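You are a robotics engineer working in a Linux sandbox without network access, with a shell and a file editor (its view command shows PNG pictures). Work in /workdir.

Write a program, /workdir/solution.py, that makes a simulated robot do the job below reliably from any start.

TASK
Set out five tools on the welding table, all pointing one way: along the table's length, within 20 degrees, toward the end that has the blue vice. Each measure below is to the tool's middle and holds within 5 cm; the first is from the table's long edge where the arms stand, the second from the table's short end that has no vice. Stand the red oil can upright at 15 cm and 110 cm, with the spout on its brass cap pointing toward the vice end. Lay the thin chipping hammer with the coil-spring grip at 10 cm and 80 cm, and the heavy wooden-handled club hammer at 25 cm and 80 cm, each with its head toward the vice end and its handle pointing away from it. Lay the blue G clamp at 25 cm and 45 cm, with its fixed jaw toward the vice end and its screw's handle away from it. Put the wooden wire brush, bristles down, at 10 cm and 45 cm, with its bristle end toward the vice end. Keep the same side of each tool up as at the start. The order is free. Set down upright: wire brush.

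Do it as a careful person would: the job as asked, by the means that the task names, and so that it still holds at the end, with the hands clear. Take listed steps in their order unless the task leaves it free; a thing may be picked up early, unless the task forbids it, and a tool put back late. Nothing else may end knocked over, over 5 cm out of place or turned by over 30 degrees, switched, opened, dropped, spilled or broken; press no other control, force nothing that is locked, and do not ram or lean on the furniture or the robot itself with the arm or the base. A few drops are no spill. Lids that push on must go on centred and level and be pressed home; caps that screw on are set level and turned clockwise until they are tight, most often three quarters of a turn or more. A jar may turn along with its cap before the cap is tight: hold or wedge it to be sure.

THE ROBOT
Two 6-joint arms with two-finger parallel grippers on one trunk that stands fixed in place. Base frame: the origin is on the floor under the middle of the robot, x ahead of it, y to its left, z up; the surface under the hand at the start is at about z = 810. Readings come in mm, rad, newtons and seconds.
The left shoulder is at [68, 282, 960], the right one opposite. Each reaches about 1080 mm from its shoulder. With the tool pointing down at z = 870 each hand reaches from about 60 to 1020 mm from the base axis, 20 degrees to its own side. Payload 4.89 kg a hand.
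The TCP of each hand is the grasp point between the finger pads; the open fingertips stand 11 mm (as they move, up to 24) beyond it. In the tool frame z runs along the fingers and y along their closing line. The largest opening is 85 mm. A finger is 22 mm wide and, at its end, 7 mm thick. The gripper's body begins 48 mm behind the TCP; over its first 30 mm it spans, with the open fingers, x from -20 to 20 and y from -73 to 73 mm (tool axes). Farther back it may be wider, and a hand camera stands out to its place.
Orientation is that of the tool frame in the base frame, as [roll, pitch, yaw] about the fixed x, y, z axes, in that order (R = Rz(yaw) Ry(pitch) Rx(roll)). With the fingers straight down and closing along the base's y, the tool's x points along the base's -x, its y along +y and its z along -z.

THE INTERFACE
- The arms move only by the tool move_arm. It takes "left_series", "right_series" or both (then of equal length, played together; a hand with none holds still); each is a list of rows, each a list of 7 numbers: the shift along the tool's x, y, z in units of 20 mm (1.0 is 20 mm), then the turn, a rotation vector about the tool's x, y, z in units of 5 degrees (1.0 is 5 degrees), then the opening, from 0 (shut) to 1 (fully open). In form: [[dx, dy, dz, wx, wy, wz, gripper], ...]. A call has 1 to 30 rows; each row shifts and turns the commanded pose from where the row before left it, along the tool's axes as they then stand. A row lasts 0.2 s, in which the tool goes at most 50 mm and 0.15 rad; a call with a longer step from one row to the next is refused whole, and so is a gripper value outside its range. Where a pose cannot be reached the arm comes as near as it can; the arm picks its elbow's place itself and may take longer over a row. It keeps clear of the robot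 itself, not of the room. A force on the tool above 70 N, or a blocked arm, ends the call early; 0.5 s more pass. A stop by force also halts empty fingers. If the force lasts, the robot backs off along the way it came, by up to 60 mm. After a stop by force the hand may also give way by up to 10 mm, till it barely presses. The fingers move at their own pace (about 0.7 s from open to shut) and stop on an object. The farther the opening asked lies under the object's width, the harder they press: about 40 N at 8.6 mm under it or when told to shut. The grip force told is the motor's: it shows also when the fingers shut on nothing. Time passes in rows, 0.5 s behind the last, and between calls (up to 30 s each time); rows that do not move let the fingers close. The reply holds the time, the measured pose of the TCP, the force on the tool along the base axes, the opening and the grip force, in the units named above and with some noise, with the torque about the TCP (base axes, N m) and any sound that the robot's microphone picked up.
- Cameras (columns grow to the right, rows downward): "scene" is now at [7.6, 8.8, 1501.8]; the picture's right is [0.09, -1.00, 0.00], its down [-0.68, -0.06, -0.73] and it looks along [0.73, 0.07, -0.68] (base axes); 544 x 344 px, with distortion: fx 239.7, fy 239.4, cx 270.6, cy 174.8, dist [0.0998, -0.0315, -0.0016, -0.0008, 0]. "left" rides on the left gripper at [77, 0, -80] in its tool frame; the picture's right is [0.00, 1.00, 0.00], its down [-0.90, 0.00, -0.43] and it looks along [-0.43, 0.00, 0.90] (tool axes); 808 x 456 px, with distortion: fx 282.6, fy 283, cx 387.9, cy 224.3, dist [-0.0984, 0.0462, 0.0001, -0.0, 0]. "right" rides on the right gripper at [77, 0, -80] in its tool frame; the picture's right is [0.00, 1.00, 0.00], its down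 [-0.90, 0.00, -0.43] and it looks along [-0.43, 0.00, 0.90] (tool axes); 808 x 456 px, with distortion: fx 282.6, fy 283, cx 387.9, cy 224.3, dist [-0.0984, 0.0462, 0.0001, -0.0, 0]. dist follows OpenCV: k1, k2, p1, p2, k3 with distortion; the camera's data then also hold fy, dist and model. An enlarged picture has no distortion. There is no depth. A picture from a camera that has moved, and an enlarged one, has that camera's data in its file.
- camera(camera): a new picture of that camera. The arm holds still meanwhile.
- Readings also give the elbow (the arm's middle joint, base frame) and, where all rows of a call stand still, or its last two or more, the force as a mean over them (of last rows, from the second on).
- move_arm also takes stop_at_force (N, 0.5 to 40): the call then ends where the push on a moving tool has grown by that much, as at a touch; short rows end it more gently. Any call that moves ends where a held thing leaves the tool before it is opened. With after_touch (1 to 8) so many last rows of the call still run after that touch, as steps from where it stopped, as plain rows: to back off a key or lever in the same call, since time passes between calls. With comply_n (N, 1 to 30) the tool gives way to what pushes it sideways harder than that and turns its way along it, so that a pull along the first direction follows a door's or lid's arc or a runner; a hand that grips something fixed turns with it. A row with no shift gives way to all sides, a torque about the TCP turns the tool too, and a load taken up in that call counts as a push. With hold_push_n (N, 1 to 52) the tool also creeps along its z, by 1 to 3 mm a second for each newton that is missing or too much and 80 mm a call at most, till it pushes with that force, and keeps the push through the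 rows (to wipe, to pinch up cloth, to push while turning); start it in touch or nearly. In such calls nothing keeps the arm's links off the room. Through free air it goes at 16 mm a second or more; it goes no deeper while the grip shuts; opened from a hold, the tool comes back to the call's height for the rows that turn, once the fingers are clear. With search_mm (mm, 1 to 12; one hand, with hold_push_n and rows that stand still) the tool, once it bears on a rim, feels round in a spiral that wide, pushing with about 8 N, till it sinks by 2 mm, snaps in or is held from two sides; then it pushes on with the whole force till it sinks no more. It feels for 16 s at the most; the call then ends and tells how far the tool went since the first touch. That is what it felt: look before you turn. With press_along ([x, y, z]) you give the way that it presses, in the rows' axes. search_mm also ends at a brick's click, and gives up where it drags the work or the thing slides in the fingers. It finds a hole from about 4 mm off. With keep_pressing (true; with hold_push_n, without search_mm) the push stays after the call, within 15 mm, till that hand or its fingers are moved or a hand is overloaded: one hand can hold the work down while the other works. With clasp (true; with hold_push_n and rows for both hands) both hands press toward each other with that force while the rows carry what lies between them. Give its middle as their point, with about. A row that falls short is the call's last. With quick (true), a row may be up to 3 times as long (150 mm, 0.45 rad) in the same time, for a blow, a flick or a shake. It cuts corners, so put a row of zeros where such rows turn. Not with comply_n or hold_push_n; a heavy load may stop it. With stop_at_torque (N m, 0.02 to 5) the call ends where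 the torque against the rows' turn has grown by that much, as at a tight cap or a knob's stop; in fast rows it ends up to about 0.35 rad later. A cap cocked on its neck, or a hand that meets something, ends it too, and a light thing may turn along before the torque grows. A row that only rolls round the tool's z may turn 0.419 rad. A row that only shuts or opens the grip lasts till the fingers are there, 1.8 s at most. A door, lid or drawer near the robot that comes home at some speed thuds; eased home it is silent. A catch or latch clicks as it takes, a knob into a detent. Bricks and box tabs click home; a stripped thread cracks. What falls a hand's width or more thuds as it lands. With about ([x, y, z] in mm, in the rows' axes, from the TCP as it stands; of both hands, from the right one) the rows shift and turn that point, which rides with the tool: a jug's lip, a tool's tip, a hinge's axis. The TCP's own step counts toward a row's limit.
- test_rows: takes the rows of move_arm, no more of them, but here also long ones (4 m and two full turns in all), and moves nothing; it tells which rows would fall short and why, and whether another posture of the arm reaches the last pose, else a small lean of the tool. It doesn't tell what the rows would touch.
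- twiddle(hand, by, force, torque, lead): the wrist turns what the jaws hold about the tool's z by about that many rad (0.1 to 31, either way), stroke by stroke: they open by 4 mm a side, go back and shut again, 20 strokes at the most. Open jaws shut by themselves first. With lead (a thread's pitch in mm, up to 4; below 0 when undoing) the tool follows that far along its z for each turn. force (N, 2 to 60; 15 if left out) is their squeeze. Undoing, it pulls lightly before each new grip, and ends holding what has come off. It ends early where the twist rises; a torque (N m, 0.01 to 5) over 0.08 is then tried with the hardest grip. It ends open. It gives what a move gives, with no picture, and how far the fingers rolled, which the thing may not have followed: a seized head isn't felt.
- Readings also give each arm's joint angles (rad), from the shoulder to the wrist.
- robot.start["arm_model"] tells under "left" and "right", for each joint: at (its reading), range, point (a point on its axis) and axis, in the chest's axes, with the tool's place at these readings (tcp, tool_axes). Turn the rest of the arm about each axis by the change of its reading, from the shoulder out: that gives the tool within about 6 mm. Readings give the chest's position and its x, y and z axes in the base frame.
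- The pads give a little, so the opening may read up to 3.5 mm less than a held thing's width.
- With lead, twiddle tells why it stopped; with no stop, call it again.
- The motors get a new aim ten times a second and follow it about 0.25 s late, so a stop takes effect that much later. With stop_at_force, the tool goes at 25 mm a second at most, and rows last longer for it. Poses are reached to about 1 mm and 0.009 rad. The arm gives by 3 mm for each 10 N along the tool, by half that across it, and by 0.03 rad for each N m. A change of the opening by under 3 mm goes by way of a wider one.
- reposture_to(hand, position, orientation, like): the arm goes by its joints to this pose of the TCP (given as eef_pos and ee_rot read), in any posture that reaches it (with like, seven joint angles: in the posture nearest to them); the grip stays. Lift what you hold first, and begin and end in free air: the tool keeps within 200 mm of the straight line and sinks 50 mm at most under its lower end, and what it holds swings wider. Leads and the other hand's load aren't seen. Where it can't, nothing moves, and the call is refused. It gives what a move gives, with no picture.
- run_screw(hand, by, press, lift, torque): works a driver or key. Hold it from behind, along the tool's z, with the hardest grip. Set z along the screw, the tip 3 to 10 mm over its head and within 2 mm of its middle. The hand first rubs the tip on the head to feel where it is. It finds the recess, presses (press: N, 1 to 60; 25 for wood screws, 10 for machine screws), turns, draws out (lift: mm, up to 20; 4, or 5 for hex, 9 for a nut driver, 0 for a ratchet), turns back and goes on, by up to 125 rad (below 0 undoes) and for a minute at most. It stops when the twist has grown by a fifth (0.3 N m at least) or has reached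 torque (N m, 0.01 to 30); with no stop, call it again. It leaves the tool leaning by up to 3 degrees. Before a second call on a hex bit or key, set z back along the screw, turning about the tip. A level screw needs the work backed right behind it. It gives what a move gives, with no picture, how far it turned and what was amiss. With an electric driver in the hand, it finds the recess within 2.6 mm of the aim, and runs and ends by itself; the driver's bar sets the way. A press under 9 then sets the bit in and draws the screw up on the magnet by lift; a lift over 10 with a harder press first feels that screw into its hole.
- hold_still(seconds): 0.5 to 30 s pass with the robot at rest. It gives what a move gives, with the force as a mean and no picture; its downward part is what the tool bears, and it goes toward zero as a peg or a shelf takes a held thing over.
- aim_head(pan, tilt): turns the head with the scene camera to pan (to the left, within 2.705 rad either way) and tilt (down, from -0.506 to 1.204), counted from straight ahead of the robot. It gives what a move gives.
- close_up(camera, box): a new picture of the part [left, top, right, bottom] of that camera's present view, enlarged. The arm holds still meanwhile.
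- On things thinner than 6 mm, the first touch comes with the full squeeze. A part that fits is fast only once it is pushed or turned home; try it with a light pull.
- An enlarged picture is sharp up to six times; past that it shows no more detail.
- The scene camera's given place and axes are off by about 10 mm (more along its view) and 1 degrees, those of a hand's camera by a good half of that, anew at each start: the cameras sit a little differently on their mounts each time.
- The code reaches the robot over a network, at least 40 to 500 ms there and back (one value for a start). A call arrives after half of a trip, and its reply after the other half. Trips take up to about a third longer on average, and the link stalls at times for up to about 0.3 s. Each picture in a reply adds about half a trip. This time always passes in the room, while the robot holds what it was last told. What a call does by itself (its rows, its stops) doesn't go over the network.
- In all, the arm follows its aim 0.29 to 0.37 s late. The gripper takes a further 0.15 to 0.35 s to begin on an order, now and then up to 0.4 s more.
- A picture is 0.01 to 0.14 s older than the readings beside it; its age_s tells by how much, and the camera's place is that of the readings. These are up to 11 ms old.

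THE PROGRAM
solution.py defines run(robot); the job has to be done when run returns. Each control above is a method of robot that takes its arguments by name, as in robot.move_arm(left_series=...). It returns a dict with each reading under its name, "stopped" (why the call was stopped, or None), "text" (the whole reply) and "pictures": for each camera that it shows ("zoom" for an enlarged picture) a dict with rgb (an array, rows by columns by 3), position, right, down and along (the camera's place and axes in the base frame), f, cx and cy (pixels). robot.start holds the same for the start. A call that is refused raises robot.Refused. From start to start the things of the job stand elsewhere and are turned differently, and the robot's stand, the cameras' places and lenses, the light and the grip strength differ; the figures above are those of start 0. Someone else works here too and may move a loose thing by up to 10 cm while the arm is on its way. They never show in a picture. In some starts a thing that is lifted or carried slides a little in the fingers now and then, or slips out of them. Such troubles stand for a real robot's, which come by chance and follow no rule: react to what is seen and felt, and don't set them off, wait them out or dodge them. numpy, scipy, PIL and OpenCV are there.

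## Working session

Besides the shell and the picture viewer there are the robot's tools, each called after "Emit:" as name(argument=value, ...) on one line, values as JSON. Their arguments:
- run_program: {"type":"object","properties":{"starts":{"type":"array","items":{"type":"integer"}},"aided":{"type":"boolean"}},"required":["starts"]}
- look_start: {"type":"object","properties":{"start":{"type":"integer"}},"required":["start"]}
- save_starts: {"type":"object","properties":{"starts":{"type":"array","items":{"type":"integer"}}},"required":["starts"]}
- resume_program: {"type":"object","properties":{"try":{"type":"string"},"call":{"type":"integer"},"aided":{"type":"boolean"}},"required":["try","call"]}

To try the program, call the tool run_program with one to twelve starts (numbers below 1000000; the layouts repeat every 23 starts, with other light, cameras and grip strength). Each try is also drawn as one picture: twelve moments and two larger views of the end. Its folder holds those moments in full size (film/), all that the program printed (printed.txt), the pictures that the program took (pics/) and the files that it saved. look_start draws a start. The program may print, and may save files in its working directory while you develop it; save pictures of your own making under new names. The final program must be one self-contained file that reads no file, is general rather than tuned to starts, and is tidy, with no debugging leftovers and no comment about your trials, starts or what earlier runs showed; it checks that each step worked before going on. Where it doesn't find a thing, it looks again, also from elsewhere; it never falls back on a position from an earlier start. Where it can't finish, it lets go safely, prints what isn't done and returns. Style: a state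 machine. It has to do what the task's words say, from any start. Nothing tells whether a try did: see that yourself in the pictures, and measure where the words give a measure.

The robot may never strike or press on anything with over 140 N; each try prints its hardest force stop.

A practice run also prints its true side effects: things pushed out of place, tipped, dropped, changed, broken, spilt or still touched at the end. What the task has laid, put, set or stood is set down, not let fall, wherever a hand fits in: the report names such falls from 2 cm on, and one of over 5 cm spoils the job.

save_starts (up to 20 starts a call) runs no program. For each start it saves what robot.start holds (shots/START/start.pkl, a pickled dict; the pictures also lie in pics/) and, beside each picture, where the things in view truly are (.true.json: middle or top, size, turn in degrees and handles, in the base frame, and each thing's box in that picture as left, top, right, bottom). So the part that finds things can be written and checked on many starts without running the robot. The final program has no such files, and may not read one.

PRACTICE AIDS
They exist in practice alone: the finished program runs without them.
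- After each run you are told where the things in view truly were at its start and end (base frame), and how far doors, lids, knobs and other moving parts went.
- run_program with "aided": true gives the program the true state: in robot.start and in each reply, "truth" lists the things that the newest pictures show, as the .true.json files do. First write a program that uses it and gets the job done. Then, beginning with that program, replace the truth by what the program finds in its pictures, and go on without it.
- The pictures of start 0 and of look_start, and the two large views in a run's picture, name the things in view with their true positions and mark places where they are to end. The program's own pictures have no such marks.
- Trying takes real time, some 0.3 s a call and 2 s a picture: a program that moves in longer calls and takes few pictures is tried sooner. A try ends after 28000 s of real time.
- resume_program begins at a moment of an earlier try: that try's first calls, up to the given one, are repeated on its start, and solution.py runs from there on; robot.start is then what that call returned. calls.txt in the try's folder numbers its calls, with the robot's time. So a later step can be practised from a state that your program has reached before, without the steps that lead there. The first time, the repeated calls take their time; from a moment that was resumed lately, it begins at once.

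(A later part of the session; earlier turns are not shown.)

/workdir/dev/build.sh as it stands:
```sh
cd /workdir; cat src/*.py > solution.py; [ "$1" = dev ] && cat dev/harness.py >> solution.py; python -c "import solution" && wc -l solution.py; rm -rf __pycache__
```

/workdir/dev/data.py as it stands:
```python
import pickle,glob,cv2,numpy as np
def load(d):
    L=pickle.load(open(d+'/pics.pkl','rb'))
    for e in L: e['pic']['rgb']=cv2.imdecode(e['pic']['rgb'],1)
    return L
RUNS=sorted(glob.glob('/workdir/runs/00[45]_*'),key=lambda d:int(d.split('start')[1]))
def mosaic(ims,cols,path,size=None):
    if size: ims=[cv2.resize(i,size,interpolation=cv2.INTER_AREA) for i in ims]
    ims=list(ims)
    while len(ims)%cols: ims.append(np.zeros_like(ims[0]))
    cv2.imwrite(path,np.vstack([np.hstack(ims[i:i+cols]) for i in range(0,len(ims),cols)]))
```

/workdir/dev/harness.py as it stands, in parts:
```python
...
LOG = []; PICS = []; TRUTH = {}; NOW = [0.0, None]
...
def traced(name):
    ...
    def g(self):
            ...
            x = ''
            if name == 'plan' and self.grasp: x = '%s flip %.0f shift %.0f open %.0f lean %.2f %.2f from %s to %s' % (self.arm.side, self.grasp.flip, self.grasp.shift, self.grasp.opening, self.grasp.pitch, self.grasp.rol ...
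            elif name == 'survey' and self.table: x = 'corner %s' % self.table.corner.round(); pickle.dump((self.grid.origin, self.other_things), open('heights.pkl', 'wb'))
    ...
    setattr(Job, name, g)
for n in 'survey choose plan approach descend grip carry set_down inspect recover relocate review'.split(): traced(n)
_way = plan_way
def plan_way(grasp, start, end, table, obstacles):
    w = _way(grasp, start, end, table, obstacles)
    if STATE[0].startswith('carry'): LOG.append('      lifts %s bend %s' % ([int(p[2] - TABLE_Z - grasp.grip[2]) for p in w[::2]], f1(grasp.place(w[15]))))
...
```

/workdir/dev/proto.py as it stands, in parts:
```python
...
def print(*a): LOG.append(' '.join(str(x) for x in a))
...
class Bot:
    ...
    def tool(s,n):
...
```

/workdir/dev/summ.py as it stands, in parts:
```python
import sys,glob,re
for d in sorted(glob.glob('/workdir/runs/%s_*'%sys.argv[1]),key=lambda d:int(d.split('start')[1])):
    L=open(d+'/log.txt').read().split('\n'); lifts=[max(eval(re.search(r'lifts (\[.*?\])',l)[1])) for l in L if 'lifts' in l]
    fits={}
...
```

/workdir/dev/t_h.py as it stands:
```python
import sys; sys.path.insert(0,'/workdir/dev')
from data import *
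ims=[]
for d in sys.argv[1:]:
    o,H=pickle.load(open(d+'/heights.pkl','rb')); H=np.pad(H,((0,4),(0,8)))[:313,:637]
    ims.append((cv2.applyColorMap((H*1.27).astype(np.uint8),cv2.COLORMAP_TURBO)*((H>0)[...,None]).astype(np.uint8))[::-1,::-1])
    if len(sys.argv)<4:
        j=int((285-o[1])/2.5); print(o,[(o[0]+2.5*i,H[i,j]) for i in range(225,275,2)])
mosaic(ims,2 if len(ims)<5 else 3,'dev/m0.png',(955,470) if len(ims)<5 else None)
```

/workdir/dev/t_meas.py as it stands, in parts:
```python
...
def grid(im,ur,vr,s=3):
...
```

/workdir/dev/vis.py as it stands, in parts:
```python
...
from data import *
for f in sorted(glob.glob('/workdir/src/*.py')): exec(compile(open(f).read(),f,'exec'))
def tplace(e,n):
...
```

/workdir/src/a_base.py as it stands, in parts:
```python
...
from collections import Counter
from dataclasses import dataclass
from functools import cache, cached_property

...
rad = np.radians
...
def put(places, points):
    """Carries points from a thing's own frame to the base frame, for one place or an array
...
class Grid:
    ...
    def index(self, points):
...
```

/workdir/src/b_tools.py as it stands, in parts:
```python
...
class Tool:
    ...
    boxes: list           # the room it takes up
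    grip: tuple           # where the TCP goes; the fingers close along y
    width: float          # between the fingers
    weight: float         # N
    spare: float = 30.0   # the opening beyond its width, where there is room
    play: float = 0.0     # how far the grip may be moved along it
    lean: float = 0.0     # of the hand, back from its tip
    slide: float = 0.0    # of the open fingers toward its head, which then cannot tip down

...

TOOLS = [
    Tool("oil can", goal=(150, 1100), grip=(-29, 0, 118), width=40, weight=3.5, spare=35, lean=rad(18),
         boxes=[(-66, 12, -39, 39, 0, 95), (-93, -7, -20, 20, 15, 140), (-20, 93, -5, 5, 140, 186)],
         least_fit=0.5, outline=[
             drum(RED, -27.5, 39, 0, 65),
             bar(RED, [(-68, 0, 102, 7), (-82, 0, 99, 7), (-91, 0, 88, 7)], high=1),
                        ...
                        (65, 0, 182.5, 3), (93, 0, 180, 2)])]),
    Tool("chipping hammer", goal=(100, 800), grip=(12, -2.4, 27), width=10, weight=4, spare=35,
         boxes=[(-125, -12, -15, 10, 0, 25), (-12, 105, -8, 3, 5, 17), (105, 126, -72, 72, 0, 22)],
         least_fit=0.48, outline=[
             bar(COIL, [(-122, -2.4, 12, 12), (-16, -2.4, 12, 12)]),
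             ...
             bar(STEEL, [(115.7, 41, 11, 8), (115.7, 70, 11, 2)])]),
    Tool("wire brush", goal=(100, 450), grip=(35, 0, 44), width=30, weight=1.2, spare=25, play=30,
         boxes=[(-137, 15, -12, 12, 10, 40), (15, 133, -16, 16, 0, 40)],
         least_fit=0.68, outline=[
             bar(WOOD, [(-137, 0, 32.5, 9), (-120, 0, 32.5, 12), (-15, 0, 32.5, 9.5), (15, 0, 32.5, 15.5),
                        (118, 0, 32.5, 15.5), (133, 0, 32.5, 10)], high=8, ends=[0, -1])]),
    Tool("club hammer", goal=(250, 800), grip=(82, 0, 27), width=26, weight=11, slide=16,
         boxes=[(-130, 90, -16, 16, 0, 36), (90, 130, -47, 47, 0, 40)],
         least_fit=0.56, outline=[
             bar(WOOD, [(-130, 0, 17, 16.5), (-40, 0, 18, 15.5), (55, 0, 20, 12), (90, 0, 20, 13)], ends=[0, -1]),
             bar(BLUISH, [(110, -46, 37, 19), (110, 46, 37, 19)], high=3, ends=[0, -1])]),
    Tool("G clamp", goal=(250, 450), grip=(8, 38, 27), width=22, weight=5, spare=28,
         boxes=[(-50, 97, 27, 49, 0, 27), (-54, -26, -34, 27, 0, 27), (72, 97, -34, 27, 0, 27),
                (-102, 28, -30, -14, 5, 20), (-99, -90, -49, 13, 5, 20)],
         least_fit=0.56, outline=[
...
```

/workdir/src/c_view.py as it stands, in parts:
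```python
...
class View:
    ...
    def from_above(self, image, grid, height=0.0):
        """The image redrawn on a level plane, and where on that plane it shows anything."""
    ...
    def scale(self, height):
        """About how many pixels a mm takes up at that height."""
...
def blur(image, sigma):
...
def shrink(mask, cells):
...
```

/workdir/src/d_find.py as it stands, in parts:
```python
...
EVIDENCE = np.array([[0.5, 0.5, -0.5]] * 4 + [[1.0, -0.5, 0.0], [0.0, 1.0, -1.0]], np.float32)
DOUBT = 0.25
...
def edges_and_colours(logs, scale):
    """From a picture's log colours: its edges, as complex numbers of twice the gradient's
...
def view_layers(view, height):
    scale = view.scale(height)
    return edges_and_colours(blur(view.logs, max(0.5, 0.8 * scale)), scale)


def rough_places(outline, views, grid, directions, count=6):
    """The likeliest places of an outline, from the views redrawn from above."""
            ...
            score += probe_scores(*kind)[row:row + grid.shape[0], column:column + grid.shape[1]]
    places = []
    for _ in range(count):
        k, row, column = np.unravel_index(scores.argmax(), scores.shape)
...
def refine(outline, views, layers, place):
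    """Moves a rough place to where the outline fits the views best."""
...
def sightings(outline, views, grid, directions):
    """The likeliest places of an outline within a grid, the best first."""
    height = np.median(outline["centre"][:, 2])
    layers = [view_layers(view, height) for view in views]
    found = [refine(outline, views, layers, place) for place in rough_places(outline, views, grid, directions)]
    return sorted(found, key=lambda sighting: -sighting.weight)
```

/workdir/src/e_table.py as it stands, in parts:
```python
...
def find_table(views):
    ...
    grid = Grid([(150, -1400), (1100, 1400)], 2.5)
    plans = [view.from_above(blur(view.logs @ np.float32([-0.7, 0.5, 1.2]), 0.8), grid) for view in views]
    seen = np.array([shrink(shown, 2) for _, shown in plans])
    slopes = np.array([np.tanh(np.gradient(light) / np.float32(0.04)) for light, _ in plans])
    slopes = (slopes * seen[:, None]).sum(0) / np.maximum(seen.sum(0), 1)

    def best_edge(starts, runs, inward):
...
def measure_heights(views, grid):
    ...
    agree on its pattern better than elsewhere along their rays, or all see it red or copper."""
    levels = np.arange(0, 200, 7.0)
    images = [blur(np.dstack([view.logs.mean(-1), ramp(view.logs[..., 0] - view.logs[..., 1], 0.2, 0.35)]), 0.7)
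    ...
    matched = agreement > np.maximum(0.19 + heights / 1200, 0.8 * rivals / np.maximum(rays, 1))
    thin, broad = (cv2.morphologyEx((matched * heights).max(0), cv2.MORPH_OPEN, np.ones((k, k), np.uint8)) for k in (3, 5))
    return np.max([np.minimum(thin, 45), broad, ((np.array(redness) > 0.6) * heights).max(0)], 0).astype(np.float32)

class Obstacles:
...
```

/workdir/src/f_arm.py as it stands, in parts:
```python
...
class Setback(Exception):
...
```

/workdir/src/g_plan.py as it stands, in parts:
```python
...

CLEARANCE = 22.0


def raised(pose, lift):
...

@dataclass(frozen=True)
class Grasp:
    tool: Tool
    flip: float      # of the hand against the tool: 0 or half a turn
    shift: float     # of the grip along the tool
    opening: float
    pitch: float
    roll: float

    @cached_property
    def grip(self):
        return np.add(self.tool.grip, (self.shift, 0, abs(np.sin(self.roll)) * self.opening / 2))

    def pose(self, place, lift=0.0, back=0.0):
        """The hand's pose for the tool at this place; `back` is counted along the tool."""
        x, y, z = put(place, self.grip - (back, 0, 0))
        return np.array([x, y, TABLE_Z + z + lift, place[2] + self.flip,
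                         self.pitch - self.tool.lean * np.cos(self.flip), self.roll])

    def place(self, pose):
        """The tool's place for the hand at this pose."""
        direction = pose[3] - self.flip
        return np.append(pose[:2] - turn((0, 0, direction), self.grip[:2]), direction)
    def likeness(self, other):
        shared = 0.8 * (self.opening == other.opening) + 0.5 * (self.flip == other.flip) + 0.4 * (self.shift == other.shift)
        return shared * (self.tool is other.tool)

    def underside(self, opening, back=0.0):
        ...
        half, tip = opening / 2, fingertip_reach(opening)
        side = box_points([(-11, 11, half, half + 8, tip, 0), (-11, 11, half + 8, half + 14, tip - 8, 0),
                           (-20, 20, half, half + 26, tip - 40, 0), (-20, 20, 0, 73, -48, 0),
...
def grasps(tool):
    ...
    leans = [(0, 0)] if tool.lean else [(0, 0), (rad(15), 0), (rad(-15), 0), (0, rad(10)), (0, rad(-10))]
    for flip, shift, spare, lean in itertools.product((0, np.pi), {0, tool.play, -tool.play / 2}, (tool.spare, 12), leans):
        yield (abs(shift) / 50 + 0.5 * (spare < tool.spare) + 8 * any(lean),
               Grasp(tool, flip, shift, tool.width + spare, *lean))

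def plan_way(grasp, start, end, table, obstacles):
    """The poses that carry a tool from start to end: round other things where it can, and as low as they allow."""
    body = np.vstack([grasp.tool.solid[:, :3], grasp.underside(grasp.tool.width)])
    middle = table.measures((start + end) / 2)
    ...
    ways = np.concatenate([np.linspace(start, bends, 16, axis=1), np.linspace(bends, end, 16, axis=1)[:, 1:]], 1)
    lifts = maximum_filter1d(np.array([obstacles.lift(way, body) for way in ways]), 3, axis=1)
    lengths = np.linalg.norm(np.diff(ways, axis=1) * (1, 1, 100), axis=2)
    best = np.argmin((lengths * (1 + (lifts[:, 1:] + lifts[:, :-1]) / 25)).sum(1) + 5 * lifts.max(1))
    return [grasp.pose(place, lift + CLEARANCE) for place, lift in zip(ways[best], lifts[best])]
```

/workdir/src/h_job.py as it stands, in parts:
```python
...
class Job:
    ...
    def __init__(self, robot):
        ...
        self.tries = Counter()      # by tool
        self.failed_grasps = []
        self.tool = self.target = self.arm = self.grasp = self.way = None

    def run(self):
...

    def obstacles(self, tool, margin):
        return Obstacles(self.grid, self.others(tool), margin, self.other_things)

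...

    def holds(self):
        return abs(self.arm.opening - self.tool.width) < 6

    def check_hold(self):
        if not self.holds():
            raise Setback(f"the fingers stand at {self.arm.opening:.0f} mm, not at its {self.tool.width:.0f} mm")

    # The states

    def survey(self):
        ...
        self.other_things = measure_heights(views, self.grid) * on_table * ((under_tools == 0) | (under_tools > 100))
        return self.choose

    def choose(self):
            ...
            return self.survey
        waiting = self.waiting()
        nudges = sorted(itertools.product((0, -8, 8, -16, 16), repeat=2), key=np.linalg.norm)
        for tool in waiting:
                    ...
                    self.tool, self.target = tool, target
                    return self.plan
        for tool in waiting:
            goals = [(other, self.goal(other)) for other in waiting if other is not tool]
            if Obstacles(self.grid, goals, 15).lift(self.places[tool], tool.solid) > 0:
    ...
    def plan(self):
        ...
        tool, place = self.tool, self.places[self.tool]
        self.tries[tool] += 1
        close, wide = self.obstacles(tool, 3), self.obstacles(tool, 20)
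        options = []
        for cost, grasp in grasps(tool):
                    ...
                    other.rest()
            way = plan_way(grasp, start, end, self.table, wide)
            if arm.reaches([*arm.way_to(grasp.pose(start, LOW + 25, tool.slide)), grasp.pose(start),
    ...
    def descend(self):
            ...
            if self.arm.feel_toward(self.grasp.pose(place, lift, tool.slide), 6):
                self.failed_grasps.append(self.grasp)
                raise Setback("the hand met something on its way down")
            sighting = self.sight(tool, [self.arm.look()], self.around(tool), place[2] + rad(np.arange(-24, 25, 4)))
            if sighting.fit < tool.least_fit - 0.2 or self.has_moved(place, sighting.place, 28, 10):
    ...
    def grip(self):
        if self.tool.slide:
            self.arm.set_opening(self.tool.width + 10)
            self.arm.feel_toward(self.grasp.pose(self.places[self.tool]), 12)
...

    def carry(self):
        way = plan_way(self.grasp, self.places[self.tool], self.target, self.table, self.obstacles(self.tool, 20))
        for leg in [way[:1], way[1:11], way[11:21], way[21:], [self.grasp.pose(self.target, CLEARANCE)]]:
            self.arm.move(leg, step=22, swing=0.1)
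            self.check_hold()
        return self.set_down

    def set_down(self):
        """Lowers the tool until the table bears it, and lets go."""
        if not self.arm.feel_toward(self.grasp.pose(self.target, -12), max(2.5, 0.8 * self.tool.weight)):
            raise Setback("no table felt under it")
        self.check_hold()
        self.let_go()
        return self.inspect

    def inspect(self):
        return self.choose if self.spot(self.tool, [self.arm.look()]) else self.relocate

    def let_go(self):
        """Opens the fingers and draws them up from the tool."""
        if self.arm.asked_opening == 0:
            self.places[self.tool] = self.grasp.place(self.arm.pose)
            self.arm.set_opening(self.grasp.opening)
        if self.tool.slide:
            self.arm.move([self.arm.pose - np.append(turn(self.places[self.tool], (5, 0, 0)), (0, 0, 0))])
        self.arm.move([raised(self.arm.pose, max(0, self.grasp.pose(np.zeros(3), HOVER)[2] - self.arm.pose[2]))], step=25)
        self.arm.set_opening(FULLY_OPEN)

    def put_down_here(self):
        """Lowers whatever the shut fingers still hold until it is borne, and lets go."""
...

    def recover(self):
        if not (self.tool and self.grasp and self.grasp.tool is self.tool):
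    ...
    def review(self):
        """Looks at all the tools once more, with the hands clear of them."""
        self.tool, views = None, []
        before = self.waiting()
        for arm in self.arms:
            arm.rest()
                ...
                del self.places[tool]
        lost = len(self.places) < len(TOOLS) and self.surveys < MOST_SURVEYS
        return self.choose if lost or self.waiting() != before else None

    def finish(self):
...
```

View /workdir/dev/m0.png

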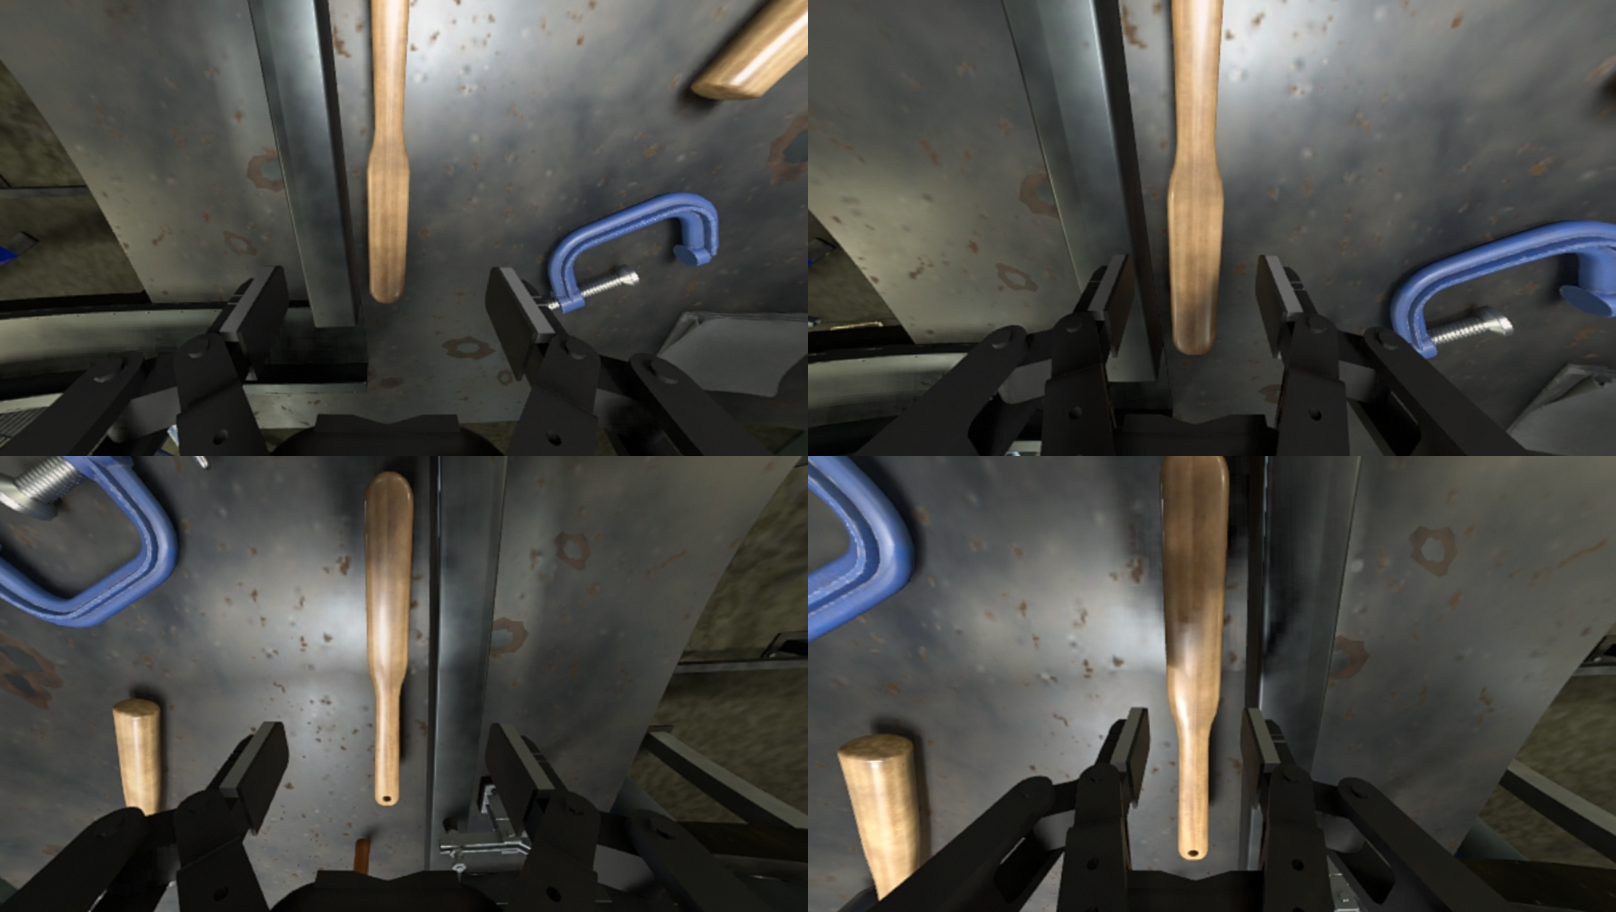

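```bash
cd /workdir && cp -r src /tmp/src_007 && python - <<'EOF'
import re
def sub(f,a,b,n=1):
    s=open(f).read(); assert s.count(a)>=1,(f,a); 
    if n==1: assert s.count(a)==1,(f,a,s.count(a))
    open(f,'w').write(s.replace(a,b))
A,B,C,D,E,F,G,H=['src/'+n+'.py' for n in 'a_base b_tools c_view d_find e_table f_arm g_plan h_job'.split()]
sub(A,'''from dataclasses import dataclass
from functools import cache, cached_property''','''from dataclasses import dataclass, replace
from functools import cached_property''')
# tools
sub(B,'''    grip: tuple           # where the TCP goes; the fingers close along y
    width: float          # between the fingers
''','''    holds: list           # (x, y, z) for the TCP and the tool's width along y there; the best first
''')
sub(B,'''    play: float = 0.0     # how far the grip may be moved along it
''','')
sub(B,'''grip=(-29, 0, 118), width=40, weight=3.5, spare=35, lean=rad(18),
''','''weight=3.5, spare=35, lean=rad(18),
         holds=[(-29, 0, 118, 40)],
''')
sub(B,'''grip=(12, -2.4, 27), width=10, weight=4, spare=35,
''','''weight=4, spare=35,
         holds=[(12, -2.4, 27, 10), (32, -2.4, 27, 10)],
''')
sub(B,'''grip=(35, 0, 44), width=30, weight=1.2, spare=25, play=30,
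''','''weight=1.2, spare=25,
         holds=[(35, 0, 44, 30), (65, 0, 44, 30), (-22, 0, 44, 20)],
''')
sub(B,'''grip=(82, 0, 27), width=26, weight=11, slide=16,
''','''weight=11, slide=16,
         holds=[(82, 0, 27, 26)],
''')
sub(B,'''grip=(8, 38, 27), width=22, weight=5, spare=28,
''','''weight=5, spare=28,
         holds=[(8, 38, 27, 22), (28, 38, 27, 22)],
''')
# rough places without caches
s=open(D).read()
i=s.index('def rough_places'); j=s.index('    places = []\n',i)
s=s[:i]+'''def layers_from_above(views, grid, height):
    """The views' mean edges and colours on a level plane, and where any view shows it."""
    edges, colours, seen = 0, 0, 0
    for view in views:
        logs, shown = view.from_above(blur(view.logs, 0.35 * grid.cell * view.scale(height)), grid, height)
        shown = shrink(shown, 1).astype(np.float32)
        e, c = edges_and_colours(logs, 1 / grid.cell)
        edges, colours, seen = edges + e * shown, colours + c * shown, seen + shown
    return [layer / np.maximum(seen, 1) for layer in (edges, colours, seen)]


def rough_places(outline, views, grid, directions, count=6):
    """The likeliest places of an outline, from the views redrawn from above."""
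    pad, sector_angle = int(150 / grid.cell), rad(15)
    angles = np.arctan2(outline["along"][:, 1], outline["along"][:, 0])
    rims = outline["centre"][:, :2] + outline["wide"][:, None] * np.column_stack([np.sin(angles), -np.cos(angles)])
    corners = np.rint(put(np.outer(directions, (0, 0, 1)), rims) / grid.cell).astype(int) + pad
    sectors = np.rint((angles + directions[:, None]) / sector_angle) % 24
    levels = np.rint(outline["centre"][:, 2] / 10)
    scores = np.zeros((len(directions), *grid.shape), np.float32)
    for level in set(levels):
        edges, colours, seen = layers_from_above(views, grid, outline["centre"][levels == level, 2].mean())
        for colour in set(outline["colour"][levels == level]):
            alike = (levels == level) & (outline["colour"] == colour)
            edge, inner, outer = EVIDENCE[colour]
            for sector in np.unique(sectors[:, alike]):
                angle = sector * sector_angle
                out = np.array([np.sin(angle), -np.cos(angle)]) / grid.cell
                inside, outside = (np.roll(colours[colour], np.rint(-mm * out).astype(int), (0, 1)) for mm in (-4, 5))
                fit = edge * (edges * np.exp(2j * angle)).real + inner * inside + outer * outside - DOUBT * seen
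                fit = np.pad(fit.astype(np.float32), pad)
                for k, probe in np.argwhere(alike & (sectors == sector)):
                    row, column = corners[k, probe]
                    scores[k] += fit[row:row + grid.shape[0], column:column + grid.shape[1]]
'''+s[j:]
open(D,'w').write(s)
sub(D,'''    height = np.median(outline["centre"][:, 2])
    layers = [view_layers(view, height) for view in views]
    found = [refine(outline, views, layers, place) for place in rough_places(outline, views, grid, directions)]
    return sorted(found, key=lambda sighting: -sighting.weight)''','''    places = rough_places(outline, views, grid, directions)
    layers = [view_layers(view, np.median(outline["centre"][:, 2])) for view in views]
    return sorted((refine(outline, views, layers, place) for place in places), key=lambda sighting: -sighting.weight)''')
sub(D,'''    return edges_and_colours(blur(view.logs, max(0.5, 0.8 * scale)), scale)''','''    edges, colours = edges_and_colours(blur(view.logs, max(0.5, 0.8 * scale)), scale)
    return edges, colours.astype(np.float16)''')
sub(E,'''    plans = [view.from_above(blur(view.logs @ np.float32([-0.7, 0.5, 1.2]), 0.8), grid) for view in views]
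    seen = np.array([shrink(shown, 2) for _, shown in plans])
    slopes = np.array([np.tanh(np.gradient(light) / np.float32(0.04)) for light, _ in plans])
    slopes = (slopes * seen[:, None]).sum(0) / np.maximum(seen.sum(0), 1)
''','''    slopes, seen = 0, 0
    for view in views:
        light, shown = view.from_above(blur(view.logs @ np.float32([-0.7, 0.5, 1.2]), 0.8), grid)
        shown = shrink(shown, 2)
        slopes, seen = slopes + np.tanh(np.gradient(light) / np.float32(0.04)) * shown, seen + shown
    slopes = slopes / np.maximum(seen, 1)
''')
sub(E,'''    levels = np.arange(0, 200, 7.0)''','''    levels = np.arange(0, 200, 7, dtype=np.float32)''')
# grasps
s=open(G).read()
i=s.index('@dataclass(frozen=True)'); j=s.index('    def pose(self',i)
s=s[:i]+'''@dataclass(frozen=True)
class Grasp:
    tool: Tool
    hold: tuple
    flip: float      # of the hand against the tool: 0 or half a turn
    spare: float     # the opening beyond the tool's width
    pitch: float
    roll: float

    @property
    def width(self):
        return self.hold[3]

    @property
    def opening(self):
        return self.width + self.spare

    @property
    def grip(self):
        return np.add(self.hold[:3], (0, 0, abs(np.sin(self.roll)) * self.opening / 2))

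'''+s[j:]
open(G,'w').write(s)
sub(G,'''        shared = 0.8 * (self.opening == other.opening) + 0.5 * (self.flip == other.flip) + 0.4 * (self.shift == other.shift)
        return shared * (self.tool is other.tool)
''','''        same = [self.flip == other.flip, self.hold == other.hold, (self.pitch, self.roll) == (other.pitch, other.roll)]
        return (np.dot(same, (0.5, 2, 2)) + 8 * all(same)) * (self.tool is other.tool)
''')
sub(G,'''    for flip, shift, spare, lean in itertools.product((0, np.pi), {0, tool.play, -tool.play / 2}, (tool.spare, 12), leans):
        yield (abs(shift) / 50 + 0.5 * (spare < tool.spare) + 8 * any(lean),
               Grasp(tool, flip, shift, tool.width + spare, *lean))''','''    for hold, flip, spare, lean in itertools.product(tool.holds, (0, np.pi), (tool.spare, NARROW[0]), leans):
        yield (abs(hold[0] - tool.holds[0][0]) * tool.weight / 40 + 0.5 * (spare < tool.spare) + 8 * any(lean),
               Grasp(tool, hold, flip, spare, *lean))''')
sub(G,'CLEARANCE = 22.0\n','CLEARANCE = 22.0\nNARROW = (12.0, 5.0)   # spare openings for where room is short\n')
sub(G,'grasp.underside(grasp.tool.width)','grasp.underside(grasp.width)')
sub(G,'''half + 14, tip - 8, 0)''','''half + 14, tip - 6, 0)''')
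# job
sub(H,'abs(self.arm.opening - self.tool.width) < 6','abs(self.arm.opening - self.grasp.width) < 6')
sub(H,'{self.tool.width:.0f} mm','{self.grasp.width:.0f} mm')
sub(H,'self.arm.set_opening(self.tool.width + 10)','self.arm.set_opening(min(self.grasp.opening, self.grasp.width + 10))')
sub(H,'''                self.failed_grasps.append(self.grasp)
                raise Setback("the hand met something on its way down")
''','''                return self.narrow
''')
sub(H,'''    def grip(self):''','''    def narrow(self):
        """After a touch on the way down: backs off, to try again with the fingers closer together."""
        self.arm.move([raised(self.arm.pose, 30)])
        narrower = [spare for spare in NARROW if spare < self.grasp.spare]
        if not narrower:
            self.failed_grasps.append(self.grasp)
            raise Setback("the hand met something on its way down")
        self.grasp = replace(self.grasp, spare=narrower[0])
        return self.descend

    def grip(self):''')
sub(H,'''        waiting = self.waiting()
        nudges''','''        waiting = sorted(self.waiting(), key=lambda tool: sum(failed.tool is tool for failed in self.failed_grasps))
        nudges''')
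sub('dev/harness.py',"self.grasp.flip, self.grasp.shift,","self.grasp.flip, self.grasp.hold[0],")
sub('dev/harness.py',"flip %.0f shift","flip %.0f hold")
sub('dev/harness.py',"descend grip carry","descend narrow grip carry")
sub('dev/summ.py',"    L=open(d+'/log.txt')","    if not os.path.exists(d+'/log.txt'): print(d,'no log'); continue\n    L=open(d+'/log.txt')")
sub('dev/summ.py',"import sys,","import os,sys,")
EOF
python dev/t_mem.py runs/007_start14; sh dev/build.sh dev; python dev/summ.py 007 v | grep -v "met something"
```

```text
base 165
views cur 5 peak 5 rss 165 0.1s
cal cur 39 peak 71 rss 206 3.1s
table cur 73 peak 121 rss 256 1.2s
oil can 0.60 cur 73 peak 215 rss 340 6.4s
chipping hammer 0.60 cur 73 peak 215 rss 340 4.9s
wire brush 0.80 cur 73 peak 215 rss 340 3.9s
club hammer 0.77 cur 73 peak 215 rss 340 4.6s
G clamp 0.75 cur 73 peak 215 rss 340 3.9s
heights cur 73 peak 264 rss 405 3.9s
1109 solution.py
007_start1 lifts [29, 29, 62, 22, 22] tilts [] minfit [0.47, 0.58, 0.88, 0.67, 0.7] unreach 0 plans 5
    #22 sight chipping hammer [734, -61, -159] fit 0.58 share 0.50 err [11, -2, 0]
007_start4 lifts [42, 22, 22, 29, 22, 49] tilts ['6'] minfit [0.54, 0.57, 0.86, 0.59, 0.73] unreach 0 plans 7
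    !! stopped in row 8 (right hand): the held thing left the to | 177.7 carry chipping hammer pose [645, -56, 858, -4, 0, 0] open 0.0 grip 27 F [1.4, -0.4, 
    !! no longer seen between the fingers | 265.6 descend club hammer pose [725, 126, 882, 0, 0, 0] open 56.3 grip 0 F [-0.9, -0.4, 0.
/workdir/runs/007_start6 no log
007_start8 lifts [22, 22, 22, 22, 22, 57, 57, 57] tilts [] minfit [0.47, 0.56, 0.84, 0.68, 0.64] unreach 0 plans 8
    !! the fingers stand at 18 mm, not at its 40 mm | 117.9 carry oil can pose [571, -368, 950, 70, 18, 0] open 17.8 grip 39 F [0.7, 1.3, 1.5] t
    !! the fingers stand at 0 mm, not at its 22 mm | 441.4 carry g clamp pose [625, 444, 893, -3, 0, 0] open 0.1 grip 22 F [0.3, -0.4, -0.1] ti
    !! the fingers stand at 0 mm, not at its 22 mm | 486.4 carry g clamp pose [623, 454, 894, -6, 0, 0] open 0.3 grip 30 F [-0.9, -0.7, -0.1] t
007_start10 lifts [57, 22, 22, 67, 22] tilts [] minfit [0.54, 0.57, 0.83, 0.73, 0.75] unreach 0 plans 5
007_start11 lifts [22, 190, 22, 29, 96] tilts [] minfit [0.49, 0.56, 0.78, 0.69, 0.73] unreach 0 plans 5
    #21 sight chipping hammer [699, -124, -1] fit 0.66 share 0.65 err [-21, 1, 0]
007_start12 lifts [22, 62, 22, 22, 29] tilts ['4'] minfit [0.6, 0.55, 0.84, 0.74, 0.73] unreach 0 plans 6
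    !! no longer seen between the fingers | 144.8 descend chipping hammer pose [741, -140, 883, -8, 0, 0] open 45.3 grip 0 F [0.0, -0.
007_start14 lifts [42, 22, 22, 22] tilts [] minfit [0.55, 0.6, 0.74, 0.56, 0.75] unreach 0 plans 14
    #21 sight chipping hammer [632, -34, 8] fit 0.72 share 0.61 err [-21, 1, 1]
    #65 sight wire brush [916, 366, -93] fit 0.74 share 1.00 err [-6, -2, 180]
/workdir/runs/007_start15 no log
007_start17 lifts [57, 22, 58, 62, 22] tilts [] minfit [0.44, 0.59, 0.8, 0.71, 0.73] unreach 0 plans 5
007_start18 lifts [22, 22, 39, 22, 22] tilts ['4'] minfit [0.52, 0.58, 0.84, 0.74, 0.73] unreach 0 plans 5
    #22 sight chipping hammer [729, -97, -171] fit 0.58 share 0.50 err [12, 0, 0]
007_start19 lifts [22, 36, 22, 36, 22] tilts [] minfit [0.51, 0.5, 0.86, 0.69, 0.75] unreach 0 plans 6
    !! no longer seen between the fingers | 292.4 descend club hammer pose [777, 30, 882, 1, 0, 0] open 56.0 grip 0 F [0.8, 0.6, 0.0] 
```

```bash
cd /workdir && grep -E "plan|lifts|#15" runs/007_start11/log.txt | cut -c1-170; python dev/t_h.py runs/007_start11 runs/007_start8 runs/007_start10 runs/007_start17 >/dev/null
```

```text
      #15 sight oil can [664, -350, 27] fit 0.62 share 1.00 err [-1, 0, 1]
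      #15 sight chipping hammer [718, -124, -1] fit 0.56 share 1.00 err [-2, 1, 0]
      #15 sight wire brush [888, 328, 105] fit 0.86 share 1.00 err [0, 3, 1]
      #15 sight club hammer [627, 172, -36] fit 0.74 share 1.00 err [-1, -1, 0]
      #15 sight G clamp [602, 410, -151] fit 0.76 share 1.00 err [1, 0, 1]
  60.9 plan oil can right flip 0 shift 0 open 75 lean 0.00 0.00 from [664, -350, 27] to [583, -382, -90] (18s)
      lifts [22, 22, 22, 22, 22, 22, 22, 22, 22, 22, 22, 22, 22, 22, 22, 22] bend [625, -365, -32]
 129.3 plan chipping hammer right flip 0 shift 0 open 45 lean 0.00 0.00 from [718, -124, -1] to [531, -83, -90] (3s)
      lifts [190, 190, 29, 22, 22, 22, 22, 22, 22, 22, 22, 22, 22, 22, 22, 22] bend [671, -103, -1]
 205.4 plan club hammer left flip 0 shift 0 open 56 lean 0.00 0.00 from [627, 172, -36] to [681, -82, -90] (8s)
      lifts [22, 22, 22, 22, 22, 22, 22, 22, 22, 22, 22, 22, 22, 22, 22, 22] bend [654, 45, -63]
 269.4 plan g clamp left flip 3 shift 0 open 50 lean 0.00 0.00 from [602, 410, -151] to [680, 268, -90] (4s)
      lifts [22, 22, 29, 29, 29, 29, 29, 29, 24, 24, 24, 24, 24, 24, 22, 22] bend [641, 340, -121]
 328.7 plan wire brush left flip 3 shift 0 open 55 lean 0.00 0.00 from [888, 328, -255] to [530, 267, -90] (3s)
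      lifts [96, 96, 22, 22, 42, 42, 22, 22, 22, 22, 22, 22, 22, 22, 22, 22] bend [599, 437, -173]
```

View /workdir/dev/m0.png

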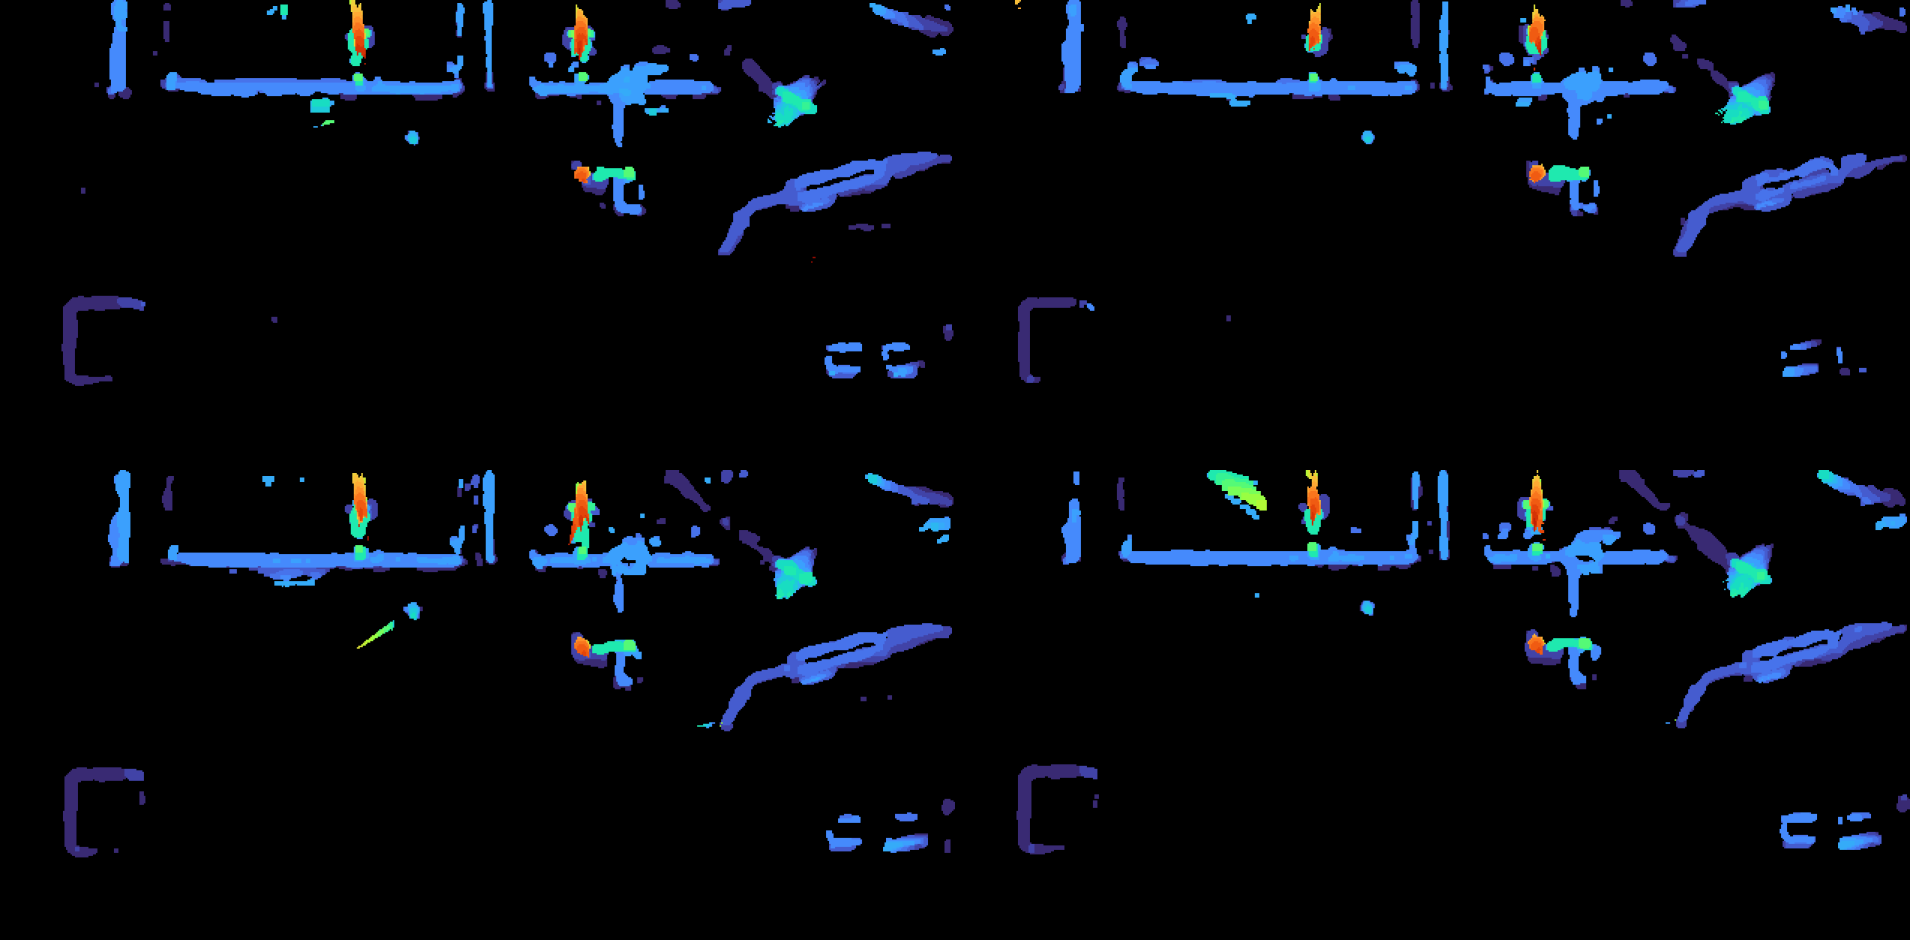

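```bash
cd /workdir && cat > dev/ed.py <<'EOF'
def sub(f,a,b,n=1):
    s=open(f).read(); assert s.count(a)>=1,(f,a)
    if n==1: assert s.count(a)==1,(f,a,s.count(a))
    open(f,'w').write(s.replace(a,b))
def between(f,a,b,new):
    s=open(f).read(); i=s.index(a); j=s.index(b,i); open(f,'w').write(s[:i]+new+s[j:])
A,B,C,D,E,F,G,H=['/workdir/src/'+n+'.py' for n in 'a_base b_tools c_view d_find e_table f_arm g_plan h_job'.split()]
EOF
python - <<'EOF'
import sys; sys.path.insert(0,'dev')
from ed import *
sub(G,'def plan_way(grasp, start, end, table, obstacles):\n    """The poses that carry a tool from start to end: round other things where it can, and as low as they allow."""',
'''def plan_way(grasp, start, end, table, close, wide):
    """The poses that carry a tool from start to end: round other things where it can, and as low as they allow.

    The obstacles are given with a close and a wide margin; the close one does for leaving and arriving."""''')
sub(G,'obstacles.lift(way, body)','wide.lift(way, body)')
sub(G,'''    return [grasp.pose(place, lift + CLEARANCE) for place, lift in zip(ways[best], lifts[best])]''',
'''    way, lifts = ways[best], lifts[best]
    for stretch in (np.minimum.accumulate(lifts) > 0, np.minimum.accumulate(lifts[::-1])[::-1] > 0):
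        lifts[stretch] = lifts[stretch].clip(0, close.lift(way[stretch], body).max(initial=0))
    return [grasp.pose(place, lift + CLEARANCE) for place, lift in zip(way, lifts)]''')
sub(H,'''    def obstacles(self, tool, margin):
        return Obstacles(self.grid, self.others(tool), margin, self.other_things)''','''    def obstacles(self, tool):
        return [Obstacles(self.grid, self.others(tool), margin, self.other_things) for margin in (5, 20)]''')
sub(H,'close, wide = self.obstacles(tool, 3), self.obstacles(tool, 20)','close, wide = self.obstacles(tool)')
sub(H,'plan_way(grasp, start, end, self.table, wide)','plan_way(grasp, start, end, self.table, close, wide)')
between(H,'    def carry(self):','    def inspect(self):','''    def carry(self):
        way = plan_way(self.grasp, self.places[self.tool], self.target, self.table, *self.obstacles(self.tool))
        for leg in [way[:1], *np.array_split(way[1:], 5), [self.grasp.pose(self.target, CLEARANCE)]]:
            self.arm.move(leg, step=22, swing=0.1)
            self.check_hold()
        return self.set_down

    def set_down(self):
        height = self.lower()
        self.check_hold()
        if height < -9:
            raise Setback("no table felt under it")
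        if height > 18:
            return self.carry_back
        self.let_go()
        return self.inspect

    def carry_back(self):
        """Something bears the tool well above the table: takes it back, to look at everything anew."""
        print(f"{self.tool.name}: something lies at its place")
        self.arm.move([raised(self.arm.pose, CLEARANCE)])
        way = plan_way(self.grasp, self.target, self.places[self.tool], self.table, *self.obstacles(self.tool))
        self.arm.move([np.maximum(pose, (-np.inf, -np.inf, self.arm.pose[2], -np.inf, -np.inf, -np.inf)) for pose in way], step=22, swing=0.1)
        self.put_down_here()
        return self.review

''')
between(H,'    def put_down_here(self):','    def recover(self):','''    def lower(self):
        """Lowers the held tool until it is borne; more firmly, to level it, if it touches early.
        Returns how far the hand then is above the height at which it gripped."""
        floor = self.grasp.pose(np.zeros(3))[2]
        for force in (max(2.5, 0.8 * self.tool.weight), self.tool.weight + 6):
            self.arm.feel_toward(raised(self.arm.pose, floor - 12 - self.arm.pose[2]), force)
            if self.arm.pose[2] < floor + 6:
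                break
        return self.arm.pose[2] - floor

    def put_down_here(self):
        """Sets down whatever the shut fingers still hold, and lets go."""
        if self.arm.asked_opening == 0 and self.arm.opening > 4:
            self.lower()
        self.let_go()

''')
sub(E,'''    thin, broad = (cv2.morphologyEx((matched * heights).max(0), cv2.MORPH_OPEN, np.ones((k, k), np.uint8)) for k in (3, 5))
    return np.max([np.minimum(thin, 45), broad, ((np.array(redness) > 0.6) * heights).max(0)], 0).astype(np.float32)''',
'''    thin, broad, red = (cv2.morphologyEx((solid * heights).max(0), cv2.MORPH_OPEN, np.ones((cells, cells), np.uint8))
                        for solid, cells in ((matched, 3), (matched, 5), (np.array(redness) > 0.6, 3)))
    return np.max([np.minimum(thin, 45), broad, red], 0)''')
h='dev/harness.py'
sub(h,'''def plan_way(grasp, start, end, table, obstacles):
    w = _way(grasp, start, end, table, obstacles)''','''_lower = Job.lower
def lower(self):
    h = _lower(self); LOG.append('      lowered to %.1f open %.1f' % (h, self.arm.opening)); return h
Job.lower = lower
def plan_way(grasp, start, end, table, *obstacles):
    w = _way(grasp, start, end, table, *obstacles)''')
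sub(h,"set_down inspect recover","set_down carry_back inspect recover")
EOF
sed -n '/def carry_back/,/def inspect/p' src/h_job.py
```

```text
    def carry_back(self):
        """Something bears the tool well above the table: takes it back, to look at everything anew."""
        print(f"{self.tool.name}: something lies at its place")
        self.arm.move([raised(self.arm.pose, CLEARANCE)])
        way = plan_way(self.grasp, self.target, self.places[self.tool], self.table, *self.obstacles(self.tool))
        self.arm.move([np.maximum(pose, (-np.inf, -np.inf, self.arm.pose[2], -np.inf, -np.inf, -np.inf)) for pose in way], step=22, swing=0.1)
        self.put_down_here()
        return self.review

    def inspect(self):
```

```bash
cd /workdir && python - <<'EOF'
import sys; sys.path.insert(0,'dev')
from ed import *
between(H,'    def carry(self):','    def inspect(self):','''    def carry(self):
        self.way = plan_way(self.grasp, self.places[self.tool], self.target, self.table, *self.obstacles(self.tool))
        self.follow([*self.way, self.grasp.pose(self.target, CLEARANCE)])
        return self.set_down

    def set_down(self):
        """Lowers the tool onto the table and lets go; takes it back if something else is in the way."""
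        height = self.lower()
        self.check_hold()
        if height < -9:
            raise Setback("no table felt under it")
        if height > 15:
            print(f"{self.tool.name}: borne {height:.0f} mm above the table, so it is taken back")
            self.follow([raised(pose, height) for pose in self.way[::-1]])
            self.put_down_here()
            return self.review
        self.let_go()
        return self.inspect

''')
s=open(H).read()
i=s.index('    def let_go(self):'); j=s.index('    def recover(self):')
helpers=s[i:j]; s=s[:i]+s[j:]
i=s.index('    def holds(self):'); j=s.index('    # The states')
hold=s[i:j]
s=s[:i]+'    # Handling the tool\n\n'+hold+'''    def follow(self, way):
        """Carries the tool through these poses, checking the hold after every few."""
        for leg in [way[:1], *np.array_split(way[1:], 5)]:
            self.arm.move(leg, step=22, swing=0.1)
            self.check_hold()

'''+helpers+s[j:]
open(H,'w').write(s)
sub(H,'''        self.tool, views = None, []
        before = self.waiting()
''','''        self.tool, self.reviewed, views = None, True, []
''')
sub(H,'''        lost = len(self.places) < len(TOOLS) and self.surveys < MOST_SURVEYS
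        return self.choose if lost or self.waiting() != before else None
''','''        return self.choose
''')
sub(H,'''                    return self.plan
        return self.review
''','''                    return self.plan
        return None if self.reviewed else self.review
''')
sub(H,'''        self.tries[tool] += 1
''','''        self.tries[tool] += 1
        self.reviewed = False
''')
sub(H,'''        self.failed_grasps = []
''','''        self.failed_grasps = []
        self.reviewed = False       # whether all tools were looked at since one was last handled
''')
sub('dev/harness.py',"set_down carry_back inspect recover","set_down inspect recover")
EOF
sh dev/build.sh dev; sed -n '/^class Job/,/def survey/p' src/h_job.py | sed -n '60,140p'
```

```text
1140 solution.py
        seen = sighting.fit > tool.least_fit and sighting.share > 0.6
        if seen:
            self.places[tool] = sighting.place
        return seen

    def around(self, tool):
        return Grid(self.places[tool][:2] + np.array([(-240, -240), (240, 240)]), 2.5)

    def has_moved(self, before, after, along, across):
        """Whether the tool's grip lies so much elsewhere at one place than at the other."""
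        shift = turn(-before, put(after, self.grasp.grip) - put(before, self.grasp.grip))
        return abs(shift[0]) > along or abs(shift[1]) > across or abs(wrap(after[2] - before[2])) > rad(9)

    # Handling the tool

    def holds(self):
        return abs(self.arm.opening - self.grasp.width) < 6

    def check_hold(self):
        if not self.holds():
            raise Setback(f"the fingers stand at {self.arm.opening:.0f} mm, not at its {self.grasp.width:.0f} mm")

    def follow(self, way):
        """Carries the tool through these poses, checking the hold after every few."""
        for leg in [way[:1], *np.array_split(way[1:], 5)]:
            self.arm.move(leg, step=22, swing=0.1)
            self.check_hold()

    def let_go(self):
        """Opens the fingers and draws them up from the tool."""
        if self.arm.asked_opening == 0:
            self.places[self.tool] = self.grasp.place(self.arm.pose)
            self.arm.set_opening(self.grasp.opening)
        if self.tool.slide:
            self.arm.move([self.arm.pose - np.append(turn(self.places[self.tool], (5, 0, 0)), (0, 0, 0))])
        self.arm.move([raised(self.arm.pose, max(0, self.grasp.pose(np.zeros(3), HOVER)[2] - self.arm.pose[2]))], step=25)
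        self.arm.set_opening(FULLY_OPEN)

    def lower(self):
        """Lowers the held tool until it is borne; more firmly, to level it, if it touches early.
        Returns how far the hand then is above the height at which it gripped."""
        floor = self.grasp.pose(np.zeros(3))[2]
        for force in (max(2.5, 0.8 * self.tool.weight), self.tool.weight + 6):
            self.arm.feel_toward(raised(self.arm.pose, floor - 12 - self.arm.pose[2]), force)
            if self.arm.pose[2] < floor + 6:
                break
        return self.arm.pose[2] - floor

    def put_down_here(self):
        """Sets down whatever the shut fingers still hold, and lets go."""
        if self.arm.asked_opening == 0 and self.arm.opening > 4:
            self.lower()
        self.let_go()

    # The states

    def survey(self):
```

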